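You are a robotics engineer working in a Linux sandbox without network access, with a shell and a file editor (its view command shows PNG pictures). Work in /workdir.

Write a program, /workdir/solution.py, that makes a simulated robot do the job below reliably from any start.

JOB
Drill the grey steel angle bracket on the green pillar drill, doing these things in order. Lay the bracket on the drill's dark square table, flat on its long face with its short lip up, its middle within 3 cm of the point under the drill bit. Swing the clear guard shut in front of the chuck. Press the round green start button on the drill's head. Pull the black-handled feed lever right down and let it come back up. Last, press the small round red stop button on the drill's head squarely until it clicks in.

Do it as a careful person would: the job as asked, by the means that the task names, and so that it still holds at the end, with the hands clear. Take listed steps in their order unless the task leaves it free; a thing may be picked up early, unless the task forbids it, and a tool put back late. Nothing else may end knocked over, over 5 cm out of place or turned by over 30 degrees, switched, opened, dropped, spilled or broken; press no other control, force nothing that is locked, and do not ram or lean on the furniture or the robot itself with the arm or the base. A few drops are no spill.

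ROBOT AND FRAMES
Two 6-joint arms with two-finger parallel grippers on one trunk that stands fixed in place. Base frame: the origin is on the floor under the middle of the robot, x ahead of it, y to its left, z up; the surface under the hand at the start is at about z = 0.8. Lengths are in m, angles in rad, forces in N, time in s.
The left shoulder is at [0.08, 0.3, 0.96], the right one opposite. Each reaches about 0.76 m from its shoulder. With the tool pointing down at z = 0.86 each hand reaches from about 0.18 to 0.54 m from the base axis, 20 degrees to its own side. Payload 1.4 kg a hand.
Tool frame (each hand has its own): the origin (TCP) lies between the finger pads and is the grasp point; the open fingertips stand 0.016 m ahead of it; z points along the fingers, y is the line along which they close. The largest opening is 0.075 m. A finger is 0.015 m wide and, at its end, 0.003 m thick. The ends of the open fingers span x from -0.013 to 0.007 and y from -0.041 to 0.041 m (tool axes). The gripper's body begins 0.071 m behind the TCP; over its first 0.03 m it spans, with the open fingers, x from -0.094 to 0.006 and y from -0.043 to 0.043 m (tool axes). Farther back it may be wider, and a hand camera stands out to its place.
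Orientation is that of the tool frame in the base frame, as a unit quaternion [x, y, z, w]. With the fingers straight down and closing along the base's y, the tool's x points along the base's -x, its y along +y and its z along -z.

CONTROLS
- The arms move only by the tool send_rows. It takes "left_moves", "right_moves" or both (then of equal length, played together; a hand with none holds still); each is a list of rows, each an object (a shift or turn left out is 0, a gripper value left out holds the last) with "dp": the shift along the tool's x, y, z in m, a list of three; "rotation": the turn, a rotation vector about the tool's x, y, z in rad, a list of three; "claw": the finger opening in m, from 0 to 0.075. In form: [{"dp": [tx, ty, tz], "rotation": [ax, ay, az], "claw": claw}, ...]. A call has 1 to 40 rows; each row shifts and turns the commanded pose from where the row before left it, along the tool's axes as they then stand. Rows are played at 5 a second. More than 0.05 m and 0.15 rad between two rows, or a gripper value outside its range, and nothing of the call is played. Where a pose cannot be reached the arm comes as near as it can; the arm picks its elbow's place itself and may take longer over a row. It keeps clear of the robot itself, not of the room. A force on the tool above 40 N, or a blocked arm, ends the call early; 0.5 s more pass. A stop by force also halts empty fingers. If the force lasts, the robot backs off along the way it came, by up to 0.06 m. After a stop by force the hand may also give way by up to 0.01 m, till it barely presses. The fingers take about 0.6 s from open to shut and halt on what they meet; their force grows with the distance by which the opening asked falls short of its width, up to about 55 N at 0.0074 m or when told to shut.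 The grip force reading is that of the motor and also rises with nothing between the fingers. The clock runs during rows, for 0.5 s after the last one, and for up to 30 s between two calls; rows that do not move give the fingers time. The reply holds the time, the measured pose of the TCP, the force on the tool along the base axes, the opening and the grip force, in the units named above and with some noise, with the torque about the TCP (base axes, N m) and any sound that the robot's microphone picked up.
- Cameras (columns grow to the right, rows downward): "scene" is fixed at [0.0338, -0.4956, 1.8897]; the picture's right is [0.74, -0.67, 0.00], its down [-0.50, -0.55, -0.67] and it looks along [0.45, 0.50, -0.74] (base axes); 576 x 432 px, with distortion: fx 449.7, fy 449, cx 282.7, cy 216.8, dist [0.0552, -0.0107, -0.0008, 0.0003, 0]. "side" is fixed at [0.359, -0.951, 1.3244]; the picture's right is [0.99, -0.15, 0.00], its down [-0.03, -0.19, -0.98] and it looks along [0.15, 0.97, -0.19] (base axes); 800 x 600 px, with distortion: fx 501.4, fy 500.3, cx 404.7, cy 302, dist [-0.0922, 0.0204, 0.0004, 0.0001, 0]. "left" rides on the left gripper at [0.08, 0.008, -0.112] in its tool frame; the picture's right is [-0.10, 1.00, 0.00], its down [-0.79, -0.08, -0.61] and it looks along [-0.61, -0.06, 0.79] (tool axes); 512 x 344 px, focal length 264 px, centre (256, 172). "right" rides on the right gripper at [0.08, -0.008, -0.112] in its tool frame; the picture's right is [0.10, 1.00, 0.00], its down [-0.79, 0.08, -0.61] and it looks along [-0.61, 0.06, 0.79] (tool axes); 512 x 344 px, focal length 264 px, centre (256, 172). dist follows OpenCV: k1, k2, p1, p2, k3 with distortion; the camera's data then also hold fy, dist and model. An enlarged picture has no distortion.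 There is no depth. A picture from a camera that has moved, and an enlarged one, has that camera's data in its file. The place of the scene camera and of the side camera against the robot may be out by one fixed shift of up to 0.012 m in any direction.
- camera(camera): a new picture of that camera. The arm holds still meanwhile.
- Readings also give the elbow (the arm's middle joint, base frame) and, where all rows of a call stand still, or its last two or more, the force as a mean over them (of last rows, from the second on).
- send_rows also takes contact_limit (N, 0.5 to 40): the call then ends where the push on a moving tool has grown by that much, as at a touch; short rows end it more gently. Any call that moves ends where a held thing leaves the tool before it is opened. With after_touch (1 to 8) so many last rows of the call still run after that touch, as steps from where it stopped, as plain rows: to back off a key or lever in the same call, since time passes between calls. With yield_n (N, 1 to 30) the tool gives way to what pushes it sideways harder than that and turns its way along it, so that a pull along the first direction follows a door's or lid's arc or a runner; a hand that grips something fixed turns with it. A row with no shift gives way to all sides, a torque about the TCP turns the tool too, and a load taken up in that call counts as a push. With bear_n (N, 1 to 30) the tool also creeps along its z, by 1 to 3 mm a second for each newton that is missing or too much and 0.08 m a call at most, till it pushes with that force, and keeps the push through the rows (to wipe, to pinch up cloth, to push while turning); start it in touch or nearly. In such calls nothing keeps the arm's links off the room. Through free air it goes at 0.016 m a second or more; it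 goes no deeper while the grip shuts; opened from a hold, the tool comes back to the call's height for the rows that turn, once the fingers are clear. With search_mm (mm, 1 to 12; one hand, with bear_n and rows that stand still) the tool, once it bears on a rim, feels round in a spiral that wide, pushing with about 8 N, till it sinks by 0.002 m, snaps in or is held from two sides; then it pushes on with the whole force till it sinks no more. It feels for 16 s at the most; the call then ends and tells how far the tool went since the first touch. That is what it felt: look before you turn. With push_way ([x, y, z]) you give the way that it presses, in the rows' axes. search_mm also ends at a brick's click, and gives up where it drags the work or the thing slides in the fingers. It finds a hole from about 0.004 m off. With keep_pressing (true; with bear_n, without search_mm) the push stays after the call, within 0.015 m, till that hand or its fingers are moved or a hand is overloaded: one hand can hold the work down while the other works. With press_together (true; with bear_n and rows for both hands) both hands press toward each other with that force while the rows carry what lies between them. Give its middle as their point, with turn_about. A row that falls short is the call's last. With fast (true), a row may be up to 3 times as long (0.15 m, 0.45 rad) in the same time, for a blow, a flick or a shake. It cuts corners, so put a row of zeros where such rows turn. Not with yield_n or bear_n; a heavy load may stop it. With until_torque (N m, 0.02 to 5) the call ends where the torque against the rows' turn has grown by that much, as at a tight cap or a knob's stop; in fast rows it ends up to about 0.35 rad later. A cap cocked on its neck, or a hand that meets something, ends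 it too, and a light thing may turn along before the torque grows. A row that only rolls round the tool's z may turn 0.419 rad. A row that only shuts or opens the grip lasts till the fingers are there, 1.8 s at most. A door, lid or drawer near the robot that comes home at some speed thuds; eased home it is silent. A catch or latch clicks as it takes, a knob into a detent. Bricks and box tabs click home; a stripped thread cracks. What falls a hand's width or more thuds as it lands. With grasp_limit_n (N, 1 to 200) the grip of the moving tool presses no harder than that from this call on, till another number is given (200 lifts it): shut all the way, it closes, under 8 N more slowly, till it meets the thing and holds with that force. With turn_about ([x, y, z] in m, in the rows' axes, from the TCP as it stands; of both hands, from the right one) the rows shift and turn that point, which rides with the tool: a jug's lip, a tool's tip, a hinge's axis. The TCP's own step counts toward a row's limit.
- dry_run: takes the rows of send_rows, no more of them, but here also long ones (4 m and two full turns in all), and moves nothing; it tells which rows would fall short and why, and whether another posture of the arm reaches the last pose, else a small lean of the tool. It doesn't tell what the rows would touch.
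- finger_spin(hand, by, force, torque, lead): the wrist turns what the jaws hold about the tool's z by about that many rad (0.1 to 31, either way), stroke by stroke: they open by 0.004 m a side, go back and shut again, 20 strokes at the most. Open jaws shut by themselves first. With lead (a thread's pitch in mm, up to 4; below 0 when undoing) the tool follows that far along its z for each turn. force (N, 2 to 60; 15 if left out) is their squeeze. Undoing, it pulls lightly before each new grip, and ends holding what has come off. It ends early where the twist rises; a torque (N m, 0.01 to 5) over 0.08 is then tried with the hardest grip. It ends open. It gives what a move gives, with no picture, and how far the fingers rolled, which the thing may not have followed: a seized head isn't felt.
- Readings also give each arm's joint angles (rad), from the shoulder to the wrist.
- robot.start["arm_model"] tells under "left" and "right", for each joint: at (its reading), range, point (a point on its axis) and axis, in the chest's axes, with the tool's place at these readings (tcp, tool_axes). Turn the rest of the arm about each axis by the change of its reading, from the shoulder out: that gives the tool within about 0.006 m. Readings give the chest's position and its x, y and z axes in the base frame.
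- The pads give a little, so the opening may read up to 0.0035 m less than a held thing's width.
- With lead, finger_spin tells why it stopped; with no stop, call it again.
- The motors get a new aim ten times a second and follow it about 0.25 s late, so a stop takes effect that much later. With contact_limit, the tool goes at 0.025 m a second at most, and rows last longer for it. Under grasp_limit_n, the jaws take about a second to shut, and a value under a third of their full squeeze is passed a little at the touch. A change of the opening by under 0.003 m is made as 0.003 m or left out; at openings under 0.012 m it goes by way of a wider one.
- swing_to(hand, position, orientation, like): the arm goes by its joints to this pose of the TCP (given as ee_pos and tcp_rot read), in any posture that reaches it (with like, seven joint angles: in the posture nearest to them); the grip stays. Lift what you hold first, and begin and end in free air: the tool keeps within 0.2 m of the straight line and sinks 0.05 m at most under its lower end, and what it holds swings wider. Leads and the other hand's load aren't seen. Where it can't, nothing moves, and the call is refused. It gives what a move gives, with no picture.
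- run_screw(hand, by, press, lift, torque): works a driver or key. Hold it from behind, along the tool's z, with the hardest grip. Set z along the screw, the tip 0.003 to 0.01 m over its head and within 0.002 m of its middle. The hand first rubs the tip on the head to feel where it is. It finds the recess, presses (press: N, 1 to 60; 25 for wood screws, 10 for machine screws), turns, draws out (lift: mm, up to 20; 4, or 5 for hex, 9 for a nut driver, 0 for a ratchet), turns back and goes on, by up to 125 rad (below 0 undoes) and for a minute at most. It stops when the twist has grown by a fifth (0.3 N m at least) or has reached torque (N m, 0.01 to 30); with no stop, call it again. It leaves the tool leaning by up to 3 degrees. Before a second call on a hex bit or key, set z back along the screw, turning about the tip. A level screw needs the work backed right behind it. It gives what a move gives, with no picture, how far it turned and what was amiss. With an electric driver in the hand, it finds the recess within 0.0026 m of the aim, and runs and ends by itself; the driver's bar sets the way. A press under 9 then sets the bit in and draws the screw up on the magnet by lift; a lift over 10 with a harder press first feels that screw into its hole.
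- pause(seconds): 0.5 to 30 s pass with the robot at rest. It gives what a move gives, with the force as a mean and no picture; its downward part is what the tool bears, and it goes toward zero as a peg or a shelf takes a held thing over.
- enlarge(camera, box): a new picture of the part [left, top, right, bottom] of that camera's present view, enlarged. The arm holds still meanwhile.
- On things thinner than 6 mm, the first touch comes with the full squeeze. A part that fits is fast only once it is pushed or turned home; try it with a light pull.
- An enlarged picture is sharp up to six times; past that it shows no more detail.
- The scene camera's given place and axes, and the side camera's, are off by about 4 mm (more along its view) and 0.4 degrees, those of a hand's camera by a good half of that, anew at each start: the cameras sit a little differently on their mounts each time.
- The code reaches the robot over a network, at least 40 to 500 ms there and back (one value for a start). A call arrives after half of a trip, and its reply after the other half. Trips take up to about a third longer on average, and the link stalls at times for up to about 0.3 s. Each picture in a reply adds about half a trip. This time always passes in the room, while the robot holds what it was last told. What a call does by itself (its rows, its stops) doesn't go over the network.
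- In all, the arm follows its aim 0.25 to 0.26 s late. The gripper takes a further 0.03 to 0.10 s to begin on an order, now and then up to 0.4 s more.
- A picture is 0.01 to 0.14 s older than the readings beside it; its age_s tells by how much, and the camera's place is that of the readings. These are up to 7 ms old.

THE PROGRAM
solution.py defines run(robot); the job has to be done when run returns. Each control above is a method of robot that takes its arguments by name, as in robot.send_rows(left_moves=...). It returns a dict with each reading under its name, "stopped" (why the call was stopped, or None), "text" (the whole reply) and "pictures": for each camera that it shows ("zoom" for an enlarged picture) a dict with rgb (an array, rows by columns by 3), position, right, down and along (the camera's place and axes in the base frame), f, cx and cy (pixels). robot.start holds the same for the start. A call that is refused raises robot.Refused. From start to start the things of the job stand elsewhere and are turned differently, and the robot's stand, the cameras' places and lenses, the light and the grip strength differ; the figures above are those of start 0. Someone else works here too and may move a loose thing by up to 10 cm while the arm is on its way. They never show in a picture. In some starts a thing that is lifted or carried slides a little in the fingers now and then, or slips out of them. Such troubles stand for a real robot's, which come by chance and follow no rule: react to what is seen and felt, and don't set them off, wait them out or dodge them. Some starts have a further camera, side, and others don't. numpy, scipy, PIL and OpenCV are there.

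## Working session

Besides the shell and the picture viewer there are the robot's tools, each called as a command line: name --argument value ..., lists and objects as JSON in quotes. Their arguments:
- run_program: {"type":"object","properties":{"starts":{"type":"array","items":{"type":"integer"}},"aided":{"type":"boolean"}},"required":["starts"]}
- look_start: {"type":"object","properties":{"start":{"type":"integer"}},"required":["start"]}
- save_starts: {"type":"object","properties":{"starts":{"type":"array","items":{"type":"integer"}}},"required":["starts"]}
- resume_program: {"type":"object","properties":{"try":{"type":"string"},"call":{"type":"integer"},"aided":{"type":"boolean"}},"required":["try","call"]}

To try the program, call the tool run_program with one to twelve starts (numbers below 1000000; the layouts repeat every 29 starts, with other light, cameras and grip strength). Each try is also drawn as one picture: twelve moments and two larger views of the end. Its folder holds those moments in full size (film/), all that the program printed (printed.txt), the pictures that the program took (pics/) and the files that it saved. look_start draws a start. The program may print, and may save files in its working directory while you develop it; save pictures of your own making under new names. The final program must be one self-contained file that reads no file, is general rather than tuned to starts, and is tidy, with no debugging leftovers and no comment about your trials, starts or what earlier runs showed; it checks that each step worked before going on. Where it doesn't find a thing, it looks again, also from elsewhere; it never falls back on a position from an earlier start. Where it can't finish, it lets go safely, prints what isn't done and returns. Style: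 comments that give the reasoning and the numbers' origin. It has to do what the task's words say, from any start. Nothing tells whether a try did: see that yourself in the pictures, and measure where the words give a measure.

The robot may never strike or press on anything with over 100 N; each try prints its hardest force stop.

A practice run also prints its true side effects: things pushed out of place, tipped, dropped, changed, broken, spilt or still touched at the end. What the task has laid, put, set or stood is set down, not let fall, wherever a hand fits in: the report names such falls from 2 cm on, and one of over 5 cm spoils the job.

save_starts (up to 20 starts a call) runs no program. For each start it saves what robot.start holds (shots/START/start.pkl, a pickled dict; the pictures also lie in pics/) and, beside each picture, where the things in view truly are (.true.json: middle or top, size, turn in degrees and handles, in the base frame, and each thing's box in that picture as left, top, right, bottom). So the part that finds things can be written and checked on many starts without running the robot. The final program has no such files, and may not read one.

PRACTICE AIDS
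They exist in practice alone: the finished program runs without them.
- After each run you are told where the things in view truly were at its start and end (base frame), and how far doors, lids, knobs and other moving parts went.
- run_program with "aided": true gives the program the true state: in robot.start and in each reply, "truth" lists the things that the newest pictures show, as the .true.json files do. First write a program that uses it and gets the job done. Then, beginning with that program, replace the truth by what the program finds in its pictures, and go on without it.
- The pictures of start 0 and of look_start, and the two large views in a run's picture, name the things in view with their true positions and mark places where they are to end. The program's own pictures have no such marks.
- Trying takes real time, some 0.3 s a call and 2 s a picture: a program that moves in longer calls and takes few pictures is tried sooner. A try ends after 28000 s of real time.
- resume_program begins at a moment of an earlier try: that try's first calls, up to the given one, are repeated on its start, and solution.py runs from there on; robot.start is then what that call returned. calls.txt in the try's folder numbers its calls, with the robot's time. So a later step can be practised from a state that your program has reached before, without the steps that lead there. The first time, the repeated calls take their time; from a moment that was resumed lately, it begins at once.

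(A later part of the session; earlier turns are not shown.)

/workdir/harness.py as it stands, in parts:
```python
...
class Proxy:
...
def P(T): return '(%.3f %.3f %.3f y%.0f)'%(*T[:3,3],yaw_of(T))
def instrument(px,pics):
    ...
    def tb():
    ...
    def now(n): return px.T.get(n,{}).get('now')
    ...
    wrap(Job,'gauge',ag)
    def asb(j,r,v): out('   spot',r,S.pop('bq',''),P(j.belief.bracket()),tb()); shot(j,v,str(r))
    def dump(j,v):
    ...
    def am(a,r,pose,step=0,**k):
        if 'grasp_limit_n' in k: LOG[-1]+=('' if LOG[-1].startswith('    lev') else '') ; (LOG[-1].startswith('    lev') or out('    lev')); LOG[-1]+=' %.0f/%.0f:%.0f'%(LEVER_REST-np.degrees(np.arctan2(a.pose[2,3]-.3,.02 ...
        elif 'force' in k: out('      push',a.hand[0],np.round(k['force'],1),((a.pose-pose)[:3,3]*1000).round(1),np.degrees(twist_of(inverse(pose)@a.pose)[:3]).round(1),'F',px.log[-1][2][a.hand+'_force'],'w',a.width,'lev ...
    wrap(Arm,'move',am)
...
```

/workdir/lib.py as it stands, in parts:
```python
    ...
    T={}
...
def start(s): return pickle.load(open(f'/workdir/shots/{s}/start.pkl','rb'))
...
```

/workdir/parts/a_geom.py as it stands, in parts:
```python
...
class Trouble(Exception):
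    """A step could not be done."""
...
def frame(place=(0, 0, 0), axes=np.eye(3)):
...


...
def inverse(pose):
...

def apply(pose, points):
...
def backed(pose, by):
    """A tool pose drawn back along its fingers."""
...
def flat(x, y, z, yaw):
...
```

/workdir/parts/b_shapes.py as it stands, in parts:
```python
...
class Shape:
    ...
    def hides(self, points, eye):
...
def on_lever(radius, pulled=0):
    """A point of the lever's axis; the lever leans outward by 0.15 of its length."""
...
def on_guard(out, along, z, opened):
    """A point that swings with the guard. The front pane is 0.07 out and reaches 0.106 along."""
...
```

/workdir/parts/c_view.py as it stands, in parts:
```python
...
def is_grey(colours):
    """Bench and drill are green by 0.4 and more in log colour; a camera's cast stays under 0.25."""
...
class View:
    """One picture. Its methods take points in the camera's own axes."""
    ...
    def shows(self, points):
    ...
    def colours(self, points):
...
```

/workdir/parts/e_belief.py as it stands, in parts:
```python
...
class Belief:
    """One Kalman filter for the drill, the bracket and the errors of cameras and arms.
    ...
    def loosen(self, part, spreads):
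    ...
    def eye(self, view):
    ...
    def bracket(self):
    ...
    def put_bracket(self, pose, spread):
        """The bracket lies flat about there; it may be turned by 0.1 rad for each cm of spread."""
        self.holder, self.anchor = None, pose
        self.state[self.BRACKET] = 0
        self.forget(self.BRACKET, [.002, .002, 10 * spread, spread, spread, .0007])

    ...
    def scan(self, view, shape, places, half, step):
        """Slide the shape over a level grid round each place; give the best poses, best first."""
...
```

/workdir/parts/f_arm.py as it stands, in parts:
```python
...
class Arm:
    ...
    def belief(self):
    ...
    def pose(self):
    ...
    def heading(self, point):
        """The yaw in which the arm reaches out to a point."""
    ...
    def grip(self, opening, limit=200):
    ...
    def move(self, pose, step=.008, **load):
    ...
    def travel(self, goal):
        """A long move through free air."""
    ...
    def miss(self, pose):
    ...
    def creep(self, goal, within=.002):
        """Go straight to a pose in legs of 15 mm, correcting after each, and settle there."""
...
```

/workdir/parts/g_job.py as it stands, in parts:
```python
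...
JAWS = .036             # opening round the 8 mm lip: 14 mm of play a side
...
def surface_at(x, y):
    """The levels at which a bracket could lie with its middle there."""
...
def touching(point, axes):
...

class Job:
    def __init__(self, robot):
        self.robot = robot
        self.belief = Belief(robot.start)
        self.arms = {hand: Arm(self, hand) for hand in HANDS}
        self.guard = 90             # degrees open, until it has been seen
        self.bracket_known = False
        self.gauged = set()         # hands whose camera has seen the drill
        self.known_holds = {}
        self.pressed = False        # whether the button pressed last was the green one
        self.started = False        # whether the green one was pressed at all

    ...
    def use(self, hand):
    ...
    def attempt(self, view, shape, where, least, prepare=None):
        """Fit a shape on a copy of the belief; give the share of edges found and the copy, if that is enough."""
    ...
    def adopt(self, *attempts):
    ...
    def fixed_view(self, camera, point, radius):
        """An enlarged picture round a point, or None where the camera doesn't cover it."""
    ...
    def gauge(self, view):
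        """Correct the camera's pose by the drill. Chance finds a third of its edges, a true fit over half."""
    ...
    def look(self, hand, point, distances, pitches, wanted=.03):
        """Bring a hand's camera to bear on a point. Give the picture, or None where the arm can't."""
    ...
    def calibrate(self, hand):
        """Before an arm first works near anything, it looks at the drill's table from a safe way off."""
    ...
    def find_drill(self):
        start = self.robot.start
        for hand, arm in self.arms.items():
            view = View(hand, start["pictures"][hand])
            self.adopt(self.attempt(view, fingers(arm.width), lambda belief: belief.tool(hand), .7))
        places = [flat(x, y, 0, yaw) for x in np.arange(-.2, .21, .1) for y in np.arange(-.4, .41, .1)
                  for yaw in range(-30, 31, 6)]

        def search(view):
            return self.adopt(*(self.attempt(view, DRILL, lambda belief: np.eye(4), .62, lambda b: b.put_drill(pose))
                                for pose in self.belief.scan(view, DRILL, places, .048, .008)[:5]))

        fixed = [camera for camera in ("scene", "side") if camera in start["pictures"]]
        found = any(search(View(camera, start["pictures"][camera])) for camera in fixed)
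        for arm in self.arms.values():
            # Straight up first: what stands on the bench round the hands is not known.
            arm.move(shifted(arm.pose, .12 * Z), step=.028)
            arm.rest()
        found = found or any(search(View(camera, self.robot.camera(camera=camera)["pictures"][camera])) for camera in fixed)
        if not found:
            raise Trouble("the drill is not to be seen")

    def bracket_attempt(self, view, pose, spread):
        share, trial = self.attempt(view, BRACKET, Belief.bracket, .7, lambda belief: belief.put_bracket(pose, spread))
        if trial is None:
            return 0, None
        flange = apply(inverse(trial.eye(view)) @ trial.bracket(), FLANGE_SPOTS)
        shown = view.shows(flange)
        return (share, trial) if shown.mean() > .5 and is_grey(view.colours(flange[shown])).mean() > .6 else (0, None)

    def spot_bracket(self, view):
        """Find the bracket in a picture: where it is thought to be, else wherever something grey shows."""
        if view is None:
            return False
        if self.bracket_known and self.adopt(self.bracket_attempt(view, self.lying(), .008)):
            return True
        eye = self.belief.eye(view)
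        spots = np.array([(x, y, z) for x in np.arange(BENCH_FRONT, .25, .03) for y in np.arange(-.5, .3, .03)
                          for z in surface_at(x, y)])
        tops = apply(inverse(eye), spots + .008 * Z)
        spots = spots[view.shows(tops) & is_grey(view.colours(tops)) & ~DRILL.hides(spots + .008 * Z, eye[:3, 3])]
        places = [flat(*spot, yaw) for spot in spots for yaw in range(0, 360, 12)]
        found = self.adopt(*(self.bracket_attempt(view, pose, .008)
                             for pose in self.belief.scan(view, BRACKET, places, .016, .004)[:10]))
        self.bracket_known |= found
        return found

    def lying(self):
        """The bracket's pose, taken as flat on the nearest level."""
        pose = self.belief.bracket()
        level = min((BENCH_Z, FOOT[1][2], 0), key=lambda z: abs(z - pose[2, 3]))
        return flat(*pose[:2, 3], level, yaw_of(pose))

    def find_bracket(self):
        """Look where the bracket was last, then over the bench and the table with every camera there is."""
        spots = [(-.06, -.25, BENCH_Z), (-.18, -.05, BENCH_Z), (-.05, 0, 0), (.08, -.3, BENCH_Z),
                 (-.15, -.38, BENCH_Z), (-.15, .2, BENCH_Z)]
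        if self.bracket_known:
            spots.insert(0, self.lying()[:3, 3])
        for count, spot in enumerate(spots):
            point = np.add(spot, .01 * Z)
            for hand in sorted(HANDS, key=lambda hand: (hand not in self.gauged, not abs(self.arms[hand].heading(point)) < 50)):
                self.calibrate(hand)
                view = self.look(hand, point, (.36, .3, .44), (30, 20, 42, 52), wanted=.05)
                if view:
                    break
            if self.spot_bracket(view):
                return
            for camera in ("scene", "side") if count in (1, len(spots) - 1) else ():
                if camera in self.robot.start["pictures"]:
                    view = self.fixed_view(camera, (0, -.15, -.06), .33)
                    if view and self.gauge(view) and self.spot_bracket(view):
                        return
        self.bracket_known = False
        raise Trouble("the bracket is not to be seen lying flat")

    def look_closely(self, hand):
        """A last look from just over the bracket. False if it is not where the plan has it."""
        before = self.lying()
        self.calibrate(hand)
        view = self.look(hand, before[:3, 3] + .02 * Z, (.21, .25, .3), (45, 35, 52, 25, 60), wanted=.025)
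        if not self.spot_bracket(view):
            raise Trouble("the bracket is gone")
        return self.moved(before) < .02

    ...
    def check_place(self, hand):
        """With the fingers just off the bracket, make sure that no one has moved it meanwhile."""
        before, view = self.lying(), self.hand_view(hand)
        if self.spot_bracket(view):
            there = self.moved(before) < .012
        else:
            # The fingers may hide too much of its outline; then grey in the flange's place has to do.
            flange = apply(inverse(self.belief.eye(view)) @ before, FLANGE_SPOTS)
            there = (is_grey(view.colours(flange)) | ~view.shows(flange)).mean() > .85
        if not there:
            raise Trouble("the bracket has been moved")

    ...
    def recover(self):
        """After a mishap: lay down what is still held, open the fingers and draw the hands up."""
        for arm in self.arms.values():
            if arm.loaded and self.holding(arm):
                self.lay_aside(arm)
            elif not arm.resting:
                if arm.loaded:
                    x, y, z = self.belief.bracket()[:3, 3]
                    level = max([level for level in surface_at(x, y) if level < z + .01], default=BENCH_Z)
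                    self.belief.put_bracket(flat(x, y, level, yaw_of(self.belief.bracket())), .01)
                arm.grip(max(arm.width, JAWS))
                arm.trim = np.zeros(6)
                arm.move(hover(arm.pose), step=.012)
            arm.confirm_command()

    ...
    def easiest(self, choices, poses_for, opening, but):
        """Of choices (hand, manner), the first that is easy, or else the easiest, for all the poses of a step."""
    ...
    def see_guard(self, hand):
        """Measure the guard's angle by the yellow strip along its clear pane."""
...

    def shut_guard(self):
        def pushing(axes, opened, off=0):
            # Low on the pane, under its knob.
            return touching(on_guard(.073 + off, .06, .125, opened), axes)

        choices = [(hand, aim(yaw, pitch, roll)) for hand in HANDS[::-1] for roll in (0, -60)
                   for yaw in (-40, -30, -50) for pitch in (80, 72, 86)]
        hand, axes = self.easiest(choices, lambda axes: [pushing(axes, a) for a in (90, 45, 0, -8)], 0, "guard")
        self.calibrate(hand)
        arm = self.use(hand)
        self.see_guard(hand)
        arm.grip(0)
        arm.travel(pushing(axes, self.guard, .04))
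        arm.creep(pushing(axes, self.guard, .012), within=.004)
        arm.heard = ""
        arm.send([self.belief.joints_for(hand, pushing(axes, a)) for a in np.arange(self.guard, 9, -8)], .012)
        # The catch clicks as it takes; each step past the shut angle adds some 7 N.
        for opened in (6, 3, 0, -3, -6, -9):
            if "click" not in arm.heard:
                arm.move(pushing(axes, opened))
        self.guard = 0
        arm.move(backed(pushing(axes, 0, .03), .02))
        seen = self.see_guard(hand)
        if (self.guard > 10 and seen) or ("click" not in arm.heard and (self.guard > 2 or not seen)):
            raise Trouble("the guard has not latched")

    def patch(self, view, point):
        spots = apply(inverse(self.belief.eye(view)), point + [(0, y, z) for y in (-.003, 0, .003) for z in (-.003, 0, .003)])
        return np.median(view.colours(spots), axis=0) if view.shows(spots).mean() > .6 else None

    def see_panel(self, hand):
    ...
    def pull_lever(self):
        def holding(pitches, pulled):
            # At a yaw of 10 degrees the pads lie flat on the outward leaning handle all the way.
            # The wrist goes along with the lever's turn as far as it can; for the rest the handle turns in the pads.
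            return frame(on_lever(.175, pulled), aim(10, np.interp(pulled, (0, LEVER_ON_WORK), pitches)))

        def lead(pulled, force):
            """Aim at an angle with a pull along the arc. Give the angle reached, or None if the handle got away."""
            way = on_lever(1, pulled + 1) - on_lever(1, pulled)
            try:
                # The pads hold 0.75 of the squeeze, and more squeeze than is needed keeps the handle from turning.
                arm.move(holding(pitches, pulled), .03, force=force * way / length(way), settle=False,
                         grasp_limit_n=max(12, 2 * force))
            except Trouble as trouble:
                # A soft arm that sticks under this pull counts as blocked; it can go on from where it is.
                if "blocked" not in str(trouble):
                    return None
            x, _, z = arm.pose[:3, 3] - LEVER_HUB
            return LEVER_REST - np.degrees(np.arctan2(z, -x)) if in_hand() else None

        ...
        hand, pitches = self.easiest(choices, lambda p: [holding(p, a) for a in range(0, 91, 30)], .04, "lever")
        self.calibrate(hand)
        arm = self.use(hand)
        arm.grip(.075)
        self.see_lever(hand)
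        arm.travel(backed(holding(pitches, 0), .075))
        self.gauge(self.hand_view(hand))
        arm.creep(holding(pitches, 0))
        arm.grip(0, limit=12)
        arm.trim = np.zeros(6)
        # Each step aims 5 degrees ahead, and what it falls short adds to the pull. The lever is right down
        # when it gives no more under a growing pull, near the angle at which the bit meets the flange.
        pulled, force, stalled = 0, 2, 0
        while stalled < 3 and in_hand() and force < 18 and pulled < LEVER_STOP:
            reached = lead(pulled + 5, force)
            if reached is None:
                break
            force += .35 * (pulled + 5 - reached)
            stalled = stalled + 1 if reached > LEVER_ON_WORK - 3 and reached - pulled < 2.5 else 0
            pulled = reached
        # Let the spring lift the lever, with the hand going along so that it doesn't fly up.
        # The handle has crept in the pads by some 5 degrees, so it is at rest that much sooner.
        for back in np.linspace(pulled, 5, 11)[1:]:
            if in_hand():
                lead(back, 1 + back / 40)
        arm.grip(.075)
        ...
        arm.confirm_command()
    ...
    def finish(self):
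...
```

```bash
cd /workdir && python3 - <<'E'
p='/workdir/parts/e_belief.py'; s=open(p).read()
s=s.replace("[.002, .002, 10 * spread, spread, spread, .0007]","[.004, .004, 10 * spread, spread, spread, .0015]")
open(p,'w').write(s)
p='/workdir/parts/g_job.py'; s=open(p).read()
a=s.index('    def bracket_attempt('); b=s.index('    def spot_bracket(')
s=s[:a]+'''    def bracket_attempt(self, view, pose):
        def prepare(belief):
            belief.put_bracket(pose, .008)
            if view.camera in HANDS:
                # The bracket tells better than the drill's edges how far the hand is from it.
                belief.loosen(Belief.SHIFT[view.camera], [.002] * 3)

        share, trial = self.attempt(view, BRACKET, Belief.bracket, .72, prepare)
        return (share, trial) if trial and looks_like_steel(view, inverse(trial.eye(view)) @ trial.bracket()) else (0, None)

'''+s[b:]
s=s.replace("self.bracket_attempt(view, self.lying(), .008)","self.bracket_attempt(view, self.lying())")
s=s.replace("self.bracket_attempt(view, pose, .008)","self.bracket_attempt(view, pose)")
s=s.replace("for y in np.arange(-.5, .3, .03)","for y in np.arange(-.47, .3, .03)")
s=s.replace('''class Job:
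''','''def looks_like_steel(view, pose):
    """Whether a bracket's flange at this pose in the camera's axes is grey, and brighter than the ground round it.

    In log red the steel stands out from the bench by 0.9 and from the drill's table by 0.5.
    """
    flange, ground = (view.colours(spots[view.shows(spots)]) for spots in (apply(pose, FLANGE_SPOTS), apply(pose, GROUND_SPOTS)))
    return (len(flange) > 6 and len(ground) > 1 and is_grey(flange).mean() > .8
            and np.median(flange[:, 0]) - np.median(ground[:, 0]) > .25)


class Job:
''')
s=s.replace('''            # The fingers may hide too much of its outline; then grey in the flange's place has to do.
            flange = apply(inverse(self.belief.eye(view)) @ before, FLANGE_SPOTS)
            there = (is_grey(view.colours(flange)) | ~view.shows(flange)).mean() > .85
''','''            # The fingers may hide too much of its outline; then its colour has to do.
            there = looks_like_steel(view, inverse(self.belief.eye(view)) @ before)
''')
a=s.index('    def find_bracket('); b=s.index('    def look_closely(')
s=s[:a]+'''    def find_bracket(self):
        """Look where the bracket was last, then with the fixed cameras, then from over each part of the bench."""
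        def by_hand(spot):
            point = np.add(spot, .01 * Z)
            for hand in sorted(HANDS, key=lambda hand: (hand not in self.gauged, abs(self.arms[hand].heading(point)) > 50)):
                self.calibrate(hand)
                view = self.look(hand, point, (.36, .3, .44), (30, 20, 42, 52), wanted=.05)
                if view:
                    return self.spot_bracket(view)
            return False

        def by_fixed(camera):
            self.finish()
            view = self.fixed_view(camera, (0, -.15, -.06), .33)
            return view and self.gauge(view) and self.spot_bracket(view)

        spots = [(-.06, -.25, BENCH_Z), (-.19, -.25, BENCH_Z), (-.18, -.05, BENCH_Z), (-.05, 0, 0),
                 (.08, -.3, BENCH_Z), (-.15, -.38, BENCH_Z), (-.15, .2, BENCH_Z)]
        if not (self.bracket_known and by_hand(self.lying()[:3, 3])
                or any(by_fixed(camera) for camera in self.fixed_cameras) or any(by_hand(spot) for spot in spots)):
            self.bracket_known = False
            raise Trouble("the bracket is not to be seen lying flat")

'''+s[b:]
s=s.replace('''        fixed = [camera for camera in ("scene", "side") if camera in start["pictures"]]
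        found = any(search(View(camera, start["pictures"][camera])) for camera in fixed)
''','''        found = any(search(View(camera, start["pictures"][camera])) for camera in self.fixed_cameras)
''').replace('''        found = found or any(search(View(camera, self.robot.camera(camera=camera)["pictures"][camera])) for camera in fixed)
        if not found:
''','''        if not found and not any(search(View(camera, self.robot.camera(camera=camera)["pictures"][camera]))
                                 for camera in self.fixed_cameras):
''').replace('''        self.guard = 90             # degrees open''','''        self.fixed_cameras = [camera for camera in ("scene", "side") if camera in robot.start["pictures"]]
        self.guard = 90             # degrees open''')
s=s.replace("arm.grip(max(arm.width, JAWS))","arm.grip(np.clip(arm.width + .01, JAWS, .075))")
a=s.index('    def shut_guard('); b=s.index('    def patch(')
s=s[:a]+'''    def shut_guard(self):
        def pushing(manner, opened, off=0):
            # Low on the pane, under its knob and 2 cm from its free edge. The hand turns with the pane:
            # fingers that pointed at the hinge would wedge it.
            swing, pitch = manner
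            return touching(on_guard(.073 + off, .085, .122, opened), aim(-25 - swing * max(opened, 0) / 90, pitch))

        choices = [(hand, (swing, pitch)) for hand in HANDS[::-1] for swing in (35, 25) for pitch in (80, 86, 76)]
        hand, manner = self.easiest(choices, lambda m: [pushing(m, a) for a in (90, 45, 0, -6)], 0, "guard")
        self.calibrate(hand)
        arm = self.use(hand)
        self.see_guard(hand)
        arm.grip(0)
        arm.travel(pushing(manner, self.guard, .04))
        arm.creep(pushing(manner, self.guard, .01), within=.004)
        arm.heard = ""
        # The catch clicks as it takes; past the shut angle each step adds some 5 N.
        for opened in [*np.arange(self.guard, 12, -13), 8, 4, 1, -2, -5, -8]:
            if "click" in arm.heard:
                break
            arm.move(pushing(manner, opened), step=.012)
            if arm.miss(pushing(manner, opened)) > .025:
                raise Trouble("the guard does not give way")
        self.guard = 0
        arm.move(backed(pushing(manner, 0, .03), .02))
        seen = self.see_guard(hand)
        if (self.guard > 10 and seen) or ("click" not in arm.heard and (self.guard > 2 or not seen)):
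            raise Trouble("the guard has not latched")

'''+s[b:]
s=s.replace('''            return frame(on_lever(.175, pulled), aim(10, np.interp(pulled, (0, LEVER_ON_WORK), pitches)))
''','''            # The handle sits 6 mm deep, where the fingers are broader.
            return backed(frame(on_lever(.175, pulled), aim(10, np.interp(pulled, (0, LEVER_ON_WORK), pitches))), -.006)
''').replace("grasp_limit_n=max(12, 2 * force))","grasp_limit_n=max(14, 2.6 * force))").replace("arm.grip(0, limit=12)","arm.grip(0, limit=14)")
s=s.replace("x, _, z = arm.pose[:3, 3] - LEVER_HUB","x, _, z = backed(arm.pose, .006)[:3, 3] - LEVER_HUB")
s=s.replace('''        # The handle has crept in the pads by some 5 degrees, so it is at rest that much sooner.
        for back in np.linspace(pulled, 5, 11)[1:]:''','''        # By as much as the handle has crept in the pads, it is at rest sooner.
        for back in np.linspace(pulled, 2 + max(pulled - LEVER_ON_WORK, 0), 11)[1:]:''')
open(p,'w').write(s)
s=open('harness.py').read()
s=s.replace("(LEVER_REST-np.degrees(np.arctan2(a.pose[2,3]-.3,.02-a.pose[0,3])),now('drill feed lever') or 0","(LEVER_REST-np.degrees(np.arctan2(backed(a.pose,.006)[2,3]-.3,.02-backed(a.pose,.006)[0,3])),now('drill feed lever') or 0")
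s=s.replace("S.pop('bq',''),P(j.belief.bracket()),tb())","sorted(S.pop('bq',[]))[::-1][:3],P(j.belief.bracket()),tb())")
s=s.replace(""",'w',a.width,'lev %.1f'%(LEVER_REST-np.degrees(np.arctan2(a.pose[2,3]-.3,.02-a.pose[0,3]))),now('drill feed lever'))""",")")
open('harness.py','w').write(s)
E
python3 t5.py 014_1 014_10 014_17 | cut -c1-80
```

```text
014_1 10 r GOOD 0.96 g1.0 r0.90 e1 | BAD 0.84 g1.0 r0.87 e1; 0.84 g1.0 r0.87 e1;
014_1 12 r GOOD 1.00 g1.0 r0.90 e2 | BAD 0.86 g1.0 r0.02 e294; 0.82 g1.0 r0.87 e
014_10 10 r GOOD None | BAD 0.76 g0.0 r1.01 e415; 0.76 g0.0 r1.01 e414;
014_10 12 r GOOD None | BAD 0.92 g1.0 r-0.05 e410; 0.73 g1.0 r-0.17 e384; 0.70 g
014_10 16 r GOOD None | BAD 0.88 g1.0 r0.02 e405; 0.79 g1.0 r0.10 e420; 0.78 g1.
014_10 20 r GOOD None | BAD 0.63 g1.0 r0.18 e381;
014_10 22 r GOOD None | BAD 0.81 g0.0 r1.05 e414;
014_10 23 s GOOD 0.95 g1.0 r0.74 e3 | BAD 0.92 g0.8 r0.01 e159; 0.83 g0.8 r0.04 
014_10 28 l GOOD 0.83 g1.0 r0.93 e4 | BAD 0.62 g0.1 r0.49 e405; 0.62 g0.1 r0.51 
014_10 33 r GOOD 0.96 g1.0 r1.13 e1 | BAD 0.77 g0.0 r0.91 e409; 0.73 g0.0 r0.90 
014_10 37 l GOOD 0.83 g1.0 r0.89 e2 | BAD 0.65 g1.0 r0.86 e2;
014_10 39 l GOOD 0.90 g1.0 r0.72 e2 | BAD 0.85 g0.8 r-0.46 e221; 0.81 g0.8 r-0.4
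014_10 65 r GOOD 1.00 g1.0 r0.56 e0 | BAD 0.91 g1.0 r0.52 e1; 0.69 g1.0 r-0.12 e
014_17 10 r GOOD 0.98 g1.0 r0.95 e0 | BAD 0.78 g1.0 r0.94 e1; 0.78 g1.0 r0.94 e1
014_17 12 r GOOD 1.00 g1.0 r0.96 e1 | BAD 0.83 g1.0 r0.94 e1; 0.82 g1.0 r0.94 e1
014_17 14 r GOOD 0.99 g1.0 r0.94 e3 | BAD 0.81 g1.0 r0.92 e4; 0.81 g1.0 r0.92 e3
014_17 44 l GOOD 0.89 g1.0 r0.87 e5 | BAD 0.69 g1.0 r0.85 e3;
014_17 49 r GOOD 0.97 g1.0 r0.92 e1 | BAD 0.89 g1.0 r0.88 e1; 0.87 g1.0 r0.88 e1
014_17 52 l GOOD 0.91 g1.0 r0.86 e2 | BAD 0.77 g1.0 r0.85 e1;
014_17 54 l GOOD 0.95 g1.0 r0.55 e2 | BAD 0.73 g1.0 r0.52 e6; 0.72 g1.0 r0.48 e5
014_17 81 r GOOD 1.00 g1.0 r0.49 e1 | BAD 0.88 g1.0 r0.47 e1;
```

```bash
cd /workdir && python3 - <<'E'
p='/workdir/parts/g_job.py'; s=open(p).read()
a=s.index('    def spot_bracket('); b=s.index('    def lying(')
s=s[:a]+'''    def spot_bracket(self, view):
        """Find the bracket in a picture: where it is thought to be, else wherever something grey shows."""
        def both_ways(pose):
            # Turned end for end it still fits up to 0.9 of its outline, so the two have to compete.
            return [self.bracket_attempt(view, pose @ flat(0, 0, 0, yaw)) for yaw in (0, 180)]

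        if view is None:
            return False
        attempts = both_ways(self.lying()) if self.bracket_known else []
        if not any(share > .88 for share, _ in attempts):
            eye = self.belief.eye(view)
            spots = np.array([(x, y, z + .008) for x in np.arange(BENCH_FRONT, .25, .03)
                              for y in np.arange(-.47, .3, .03) for z in surface_at(x, y)])
            seen = apply(inverse(eye), spots)
            spots = spots[view.shows(seen) & is_grey(view.colours(seen)) & ~DRILL.hides(spots, eye[:3, 3])]
            places = [flat(x, y, z - .008, yaw) for x, y, z in spots for yaw in range(0, 360, 12)]
            poses = self.belief.scan(view, BRACKET, places, .016, .004)
            for pose in [pose for pose in poses[:200] if looks_like_steel(view, inverse(eye) @ pose, .6)][:5]:
                attempts += both_ways(pose)
        found = self.adopt(*attempts)
        self.bracket_known |= found
        return found

'''+s[b:]
s=s.replace("def looks_like_steel(view, pose):","def looks_like_steel(view, pose, share=.8):").replace("is_grey(flange).mean() > .8","is_grey(flange).mean() > share")
open(p,'w').write(s)
E
python3 t5.py 014_1 014_10 014_17 | cut -c1-70 | grep -v "GOOD [01]\.[09]"; cat > rs.py <<'E'
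import sys,glob,re
# compact digest of a batch of runs
for d in sorted(glob.glob('runs/%s_start*'%sys.argv[1])):
    L=open(d+'/dev.txt').read().split('\n'); print('==',d[5:])
    for l in L:
        l=re.sub(r'(?<![\d])0\.',".",l); l=re.sub(' +',' ',l)
        m=re.search(r'gauge #\d+ \w+ q([\d.]+)',l)
        if m and (float(m.group(1))>.62 or 'all' not in sys.argv): continue
        if re.search('heard: click|panel|lever up True|switch|finish|pull_lever|set_down|find_bracket|shut_guard|guard True (90|0) |push . \[2\. \. \.\]|PRINT The br',l): continue
        if l.startswith(' lev '): w=l.split(); l=' lev '+' '.join(w[10:-10:2]+w[-13:-9:2]+w[-1:])
        if l: print(l[:170])
E
```

```text
014_10 10 r GOOD None | BAD
014_10 12 r GOOD None | BAD 0.68 g0.9 r0.20 e440; 0.68 g0.9 r0.12 e440
014_10 16 r GOOD None | BAD 0.79 g1.0 r0.74 e409; 0.77 g1.0 r0.50 e482
014_10 20 r GOOD None | BAD
014_10 22 r GOOD None | BAD
014_10 28 l GOOD 0.83 g1.0 r0.93 e4 | BAD 0.65 g1.0 r0.85 e4; 0.60 g1.
014_10 37 l GOOD 0.83 g1.0 r0.89 e2 | BAD 0.68 g1.0 r0.86 e2; 0.67 g1.
014_17 44 l GOOD 0.89 g1.0 r0.87 e4 | BAD 0.74 g1.0 r0.85 e4; 0.69 g1.
```

run_program --starts '[1,3,24,28]' --aided true

```text
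start 1: the program ran to its end; ended at 461 s after 253 calls; force stops 0; side effects: none; picture: runs/015_start1/film.png
truly, at the start (base frame, m): engine bracket middle [0.671, -0.176, 0.815], turned 90.0 degrees; drill table top [0.7, 0.0, 0.92], turned -90.0 degrees; chuck guard middle [0.683, 0.117, 1.076], turned to 90.0 degrees (shut 0.0, open 100.0); pillar drill start button middle [0.626, 0.028, 1.25], slid to -0.0 (shut 0.0, open 0.004); drill feed lever middle [0.641, -0.089, 1.305], turned to -0.0 degrees (shut 0.0, open 100.0); pillar drill stop button middle [0.626, -0.028, 1.25], slid to -0.0 (shut 0.0, open 0.004); hand tools drawer middle [0.653, -0.2, 0.659], slid to 0.0 (shut 0.0, open 0.359); pressed parts bin middle [0.72, 0.57, 0.84], turned -90.0 degrees; wire wheel stop button middle [0.631, -0.665, 0.86], slid to -0.0 (shut 0.0, open 0.004)
truly, at the end (base frame, m): engine bracket middle [0.692, 0.0, 0.935], turned 92.0 degrees; drill table top [0.7, 0.0, 0.92], turned -90.0 degrees; chuck guard middle [0.664, 0.014, 1.076], turned to -0.0 degrees (shut 0.0, open 100.0); pillar drill start button middle [0.626, 0.028, 1.25], slid to -0.0 (shut 0.0, open 0.004); drill feed lever middle [0.641, -0.089, 1.305], turned to -0.0 degrees (shut 0.0, open 100.0); pillar drill stop button middle [0.626, -0.028, 1.25], slid to -0.0 (shut 0.0, open 0.004); wire wheel start button middle [0.631, -0.61, 0.86], slid to -0.0 (shut 0.0, open 0.004); wire wheel stop button middle [0.631, -0.665, 0.86], slid to -0.0 (shut 0.0, open 0.004)
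truly, parts that move: chuck guard turns from 0 (shut) to 100 (open) degrees: 90 at the start, -0 to 90 on the way, -0 at the end; pillar drill start button slides from 0 (shut) to 4 (open) mm: -0 at the start, -0 to 3.9 on the way, -0 at the end; drill feed lever turns from 0 (shut) to 100 (open) degrees: -0 at the start, -0 to 36.2 on the way, -0 at the end; pillar drill stop button slides from 0 (shut) to 4 (open) mm: -0 at the start, -0 to 3.5 on the way, -0 at the end; hand tools drawer slides from 0 (shut) to 359 (open) mm: 0 at the start, 0 to 0 on the way, 0 at the end; wire wheel stop button slides from 0 (shut) to 4 (open) mm: -0 at the start, -0 to -0 on the way, -0 at the end; drill chuck turns from 0 (shut) to 360 (open) degrees: 0 at the start, 0 to 414331 on the way, 414331 at the end; drill quill slides from 0 (shut) to 80 (open) mm: -0 at the start, -0 to 28.9 on the way, -0 at the end
Trying again: the right hand was stopped: stopped in row 5 (right hand): the held thing left the tool; the commanded pose is now the measured one
Trying again: the bracket has been moved
Trying again: the lever did not come right down
Trying again: the lever did not come right down
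Giving up: the lever did not come right down
Not done: pull the feed lever; stop the drill; take the hands away
calls 254 t 460.5 cpu 32

start 3: the program ran to its end; ended at 416 s after 231 calls; force stops 0; side effects: none; picture: runs/015_start3/film.png
truly, at the start (base frame, m): engine bracket middle [0.754, -0.18, 0.815], turned 90.0 degrees; drill table top [0.65, 0.05, 0.92], turned -90.0 degrees; chuck guard middle [0.633, 0.167, 1.076], turned to 90.0 degrees (shut 0.0, open 100.0); pillar drill start button middle [0.576, 0.078, 1.25], slid to -0.0 (shut 0.0, open 0.004); drill feed lever middle [0.591, -0.039, 1.305], turned to -0.0 degrees (shut 0.0, open 100.0); pillar drill stop button middle [0.576, 0.022, 1.25], slid to -0.0 (shut 0.0, open 0.004); wire wheel start button middle [0.581, -0.56, 0.86], slid to -0.0 (shut 0.0, open 0.004); hand tools drawer middle [0.603, -0.15, 0.659], slid to 0.0 (shut 0.0, open 0.359); drill chuck middle [0.65, 0.05, 1.069], turned to 0.0 degrees (shut 0.0, open 360.0); pressed parts bin middle [0.67, 0.62, 0.84], turned -90.0 degrees; drill quill middle [0.65, 0.05, 1.143], slid to -0.0 (shut 0.0, open 0.08)
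truly, at the end (base frame, m): engine bracket middle [0.724, -0.183, 0.815], turned 97.0 degrees; drill table top [0.65, 0.05, 0.92], turned -90.0 degrees; chuck guard middle [0.633, 0.167, 1.076], turned to 90.0 degrees (shut 0.0, open 100.0); pillar drill start button middle [0.576, 0.078, 1.25], slid to -0.0 (shut 0.0, open 0.004); drill feed lever middle [0.591, -0.039, 1.305], turned to -0.0 degrees (shut 0.0, open 100.0); pillar drill stop button middle [0.576, 0.022, 1.25], slid to -0.0 (shut 0.0, open 0.004); wire wheel start button middle [0.581, -0.56, 0.86], slid to -0.0 (shut 0.0, open 0.004)
truly, parts that move: chuck guard turns from 0 (shut) to 100 (open) degrees: 90 at the start, 90 to 90 on the way, 90 at the end; pillar drill start button slides from 0 (shut) to 4 (open) mm: -0 at the start, -0 to -0 on the way, -0 at the end; drill feed lever turns from 0 (shut) to 100 (open) degrees: -0 at the start, -0 to -0 on the way, -0 at the end; pillar drill stop button slides from 0 (shut) to 4 (open) mm: -0 at the start, -0 to -0 on the way, -0 at the end; wire wheel start button slides from 0 (shut) to 4 (open) mm: -0 at the start, -0 to -0 on the way, -0 at the end; hand tools drawer slides from 0 (shut) to 359 (open) mm: 0 at the start, 0 to 0 on the way, 0 at the end; drill chuck turns from 0 (shut) to 360 (open) degrees: 0 at the start, 0 to 0 on the way, 0 at the end; drill quill slides from 0 (shut) to 80 (open) mm: -0 at the start, -0 to -0 on the way, -0 at the end
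Trying again: the bracket has been moved
Giving up: the bracket could not be brought under the bit
Not done: lay the bracket under the bit; shut the guard; start the drill; pull the feed lever; stop the drill; take the hands away
calls 232 t 416.0 cpu 48

start 24: the program ran to its end; ended at 334 s after 169 calls; force stops 0; side effects: none; picture: runs/015_start24/film.png
truly, at the start (base frame, m): engine bracket middle [0.509, -0.165, 0.815], turned 90.0 degrees; drill table top [0.65, 0.0, 0.92], turned -90.0 degrees; chuck guard middle [0.633, 0.117, 1.076], turned to 90.0 degrees (shut 0.0, open 100.0); pillar drill start button middle [0.576, 0.028, 1.25], slid to -0.0 (shut 0.0, open 0.004); drill feed lever middle [0.591, -0.089, 1.305], turned to -0.0 degrees (shut 0.0, open 100.0); pillar drill stop button middle [0.576, -0.028, 1.25], slid to -0.0 (shut 0.0, open 0.004); hand tools drawer middle [0.603, -0.2, 0.659], slid to 0.0 (shut 0.0, open 0.359); wire wheel start button middle [0.581, -0.61, 0.86], slid to -0.0 (shut 0.0, open 0.004); pressed parts bin middle [0.67, 0.57, 0.84], turned -90.0 degrees; wire wheel stop button middle [0.581, -0.665, 0.86], slid to -0.0 (shut 0.0, open 0.004); drill chuck middle [0.65, 0.0, 1.069], turned to 0.0 degrees (shut 0.0, open 360.0)
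truly, at the end (base frame, m): engine bracket middle [0.643, 0.002, 0.935], turned 90.0 degrees; drill table top [0.65, 0.0, 0.92], turned -90.0 degrees; chuck guard middle [0.614, 0.014, 1.076], turned to -0.0 degrees (shut 0.0, open 100.0); pillar drill start button middle [0.576, 0.028, 1.25], slid to -0.0 (shut 0.0, open 0.004); drill feed lever middle [0.591, -0.089, 1.305], turned to -0.0 degrees (shut 0.0, open 100.0); pillar drill stop button middle [0.576, -0.028, 1.25], slid to -0.0 (shut 0.0, open 0.004); wire wheel start button middle [0.581, -0.61, 0.86], slid to -0.0 (shut 0.0, open 0.004); wire wheel stop button middle [0.581, -0.665, 0.86], slid to -0.0 (shut 0.0, open 0.004)
truly, parts that move: chuck guard turns from 0 (shut) to 100 (open) degrees: 90 at the start, -0 to 90 on the way, -0 at the end; pillar drill start button slides from 0 (shut) to 4 (open) mm: -0 at the start, -0 to 4 on the way, -0 at the end; drill feed lever turns from 0 (shut) to 100 (open) degrees: -0 at the start, -0 to 0.1 on the way, -0 at the end; pillar drill stop button slides from 0 (shut) to 4 (open) mm: -0 at the start, -0 to 4 on the way, -0 at the end; hand tools drawer slides from 0 (shut) to 359 (open) mm: 0 at the start, 0 to 0 on the way, 0 at the end; wire wheel start button slides from 0 (shut) to 4 (open) mm: -0 at the start, -0 to -0 on the way, -0 at the end; wire wheel stop button slides from 0 (shut) to 4 (open) mm: -0 at the start, -0 to -0 on the way, -0 at the end; drill chuck turns from 0 (shut) to 360 (open) degrees: 0 at the start, 0 to 381104 on the way, 381104 at the end
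Trying again: the lever did not come right down
Trying again: the lever did not come right down
Giving up: the lever did not come right down
Not done: pull the feed lever; stop the drill; take the hands away
calls 170 t 333.8 cpu 18

start 28: the program ran to its end; ended at 57 s after 24 calls; force stops 0; side effects: none; picture: runs/015_start28/film.png
truly, at the start (base frame, m): engine bracket middle [0.712, 0.03, 0.815], turned 90.0 degrees; drill table top [0.6, 0.2, 0.92], turned -90.0 degrees; chuck guard middle [0.583, 0.317, 1.076], turned to 90.0 degrees (shut 0.0, open 100.0); pillar drill start button middle [0.526, 0.228, 1.25], slid to -0.0 (shut 0.0, open 0.004); drill feed lever middle [0.541, 0.111, 1.305], turned to -0.0 degrees (shut 0.0, open 100.0); pillar drill stop button middle [0.526, 0.172, 1.25], slid to -0.0 (shut 0.0, open 0.004); wire wheel start button middle [0.531, -0.41, 0.86], slid to -0.0 (shut 0.0, open 0.004); wire wheel stop button middle [0.531, -0.465, 0.86], slid to -0.0 (shut 0.0, open 0.004); drill chuck middle [0.6, 0.2, 1.069], turned to 0.0 degrees (shut 0.0, open 360.0); wire brush wheel middle [0.62, -0.58, 0.96], turned to 0.0 degrees (shut 0.0, open 360.0); drill quill middle [0.6, 0.2, 1.143], slid to -0.0 (shut 0.0, open 0.08); hand tools drawer middle [0.553, 0.0, 0.659], slid to 0.0 (shut 0.0, open 0.359)
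truly, at the end (base frame, m): engine bracket middle [0.712, 0.03, 0.815], turned 90.0 degrees; drill table top [0.6, 0.2, 0.92], turned -90.0 degrees; chuck guard middle [0.583, 0.317, 1.076], turned to 90.0 degrees (shut 0.0, open 100.0); pillar drill start button middle [0.526, 0.228, 1.25], slid to -0.0 (shut 0.0, open 0.004); drill feed lever middle [0.541, 0.111, 1.305], turned to -0.0 degrees (shut 0.0, open 100.0); pillar drill stop button middle [0.526, 0.172, 1.25], slid to -0.0 (shut 0.0, open 0.004); wire wheel start button middle [0.531, -0.41, 0.86], slid to -0.0 (shut 0.0, open 0.004); wire wheel stop button middle [0.531, -0.465, 0.86], slid to -0.0 (shut 0.0, open 0.004); drill chuck middle [0.6, 0.2, 1.069], turned to 0.0 degrees (shut 0.0, open 360.0); drill quill middle [0.6, 0.2, 1.143], slid to -0.0 (shut 0.0, open 0.08); wire brush wheel middle [0.62, -0.58, 0.96], turned to 0.0 degrees (shut 0.0, open 360.0)
truly, parts that move: chuck guard turns from 0 (shut) to 100 (open) degrees: 90 at the start, 90 to 90 on the way, 90 at the end; pillar drill start button slides from 0 (shut) to 4 (open) mm: -0 at the start, -0 to -0 on the way, -0 at the end; drill feed lever turns from 0 (shut) to 100 (open) degrees: -0 at the start, -0 to -0 on the way, -0 at the end; pillar drill stop button slides from 0 (shut) to 4 (open) mm: -0 at the start, -0 to -0 on the way, -0 at the end; wire wheel start button slides from 0 (shut) to 4 (open) mm: -0 at the start, -0 to -0 on the way, -0 at the end; wire wheel stop button slides from 0 (shut) to 4 (open) mm: -0 at the start, -0 to -0 on the way, -0 at the end; drill chuck turns from 0 (shut) to 360 (open) degrees: 0 at the start, 0 to 0 on the way, 0 at the end; wire brush wheel turns from 0 (shut) to 360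 (open) degrees: 0 at the start, 0 to 0 on the way, 0 at the end
Trying again: the bracket lies where no hand can take or drag it
Trying again: the bracket lies where no hand can take or drag it
Trying again: the bracket lies where no hand can take or drag it
Trying again: the bracket lies where no hand can take or drag it
Trying again: the bracket lies where no hand can take or drag it
Trying again: the bracket lies where no hand can take or drag it
Trying again: the bracket lies where no hand can take or drag it
Trying again: the bracket lies where no hand can take or drag it
Trying again: the bracket lies where no hand can take or drag it
Trying again: the bracket lies where no hand can take or drag it
Trying again: the bracket lies where no hand can take or drag it
Trying again: the bracket lies where no hand can take or drag it
Giving up: the bracket could not be brought under the bit
Not done: lay the bracket under the bit; shut the guard; start the drill; pull the feed lever; stop the drill; take the hands away
calls 25 t 42.3 cpu 20
```

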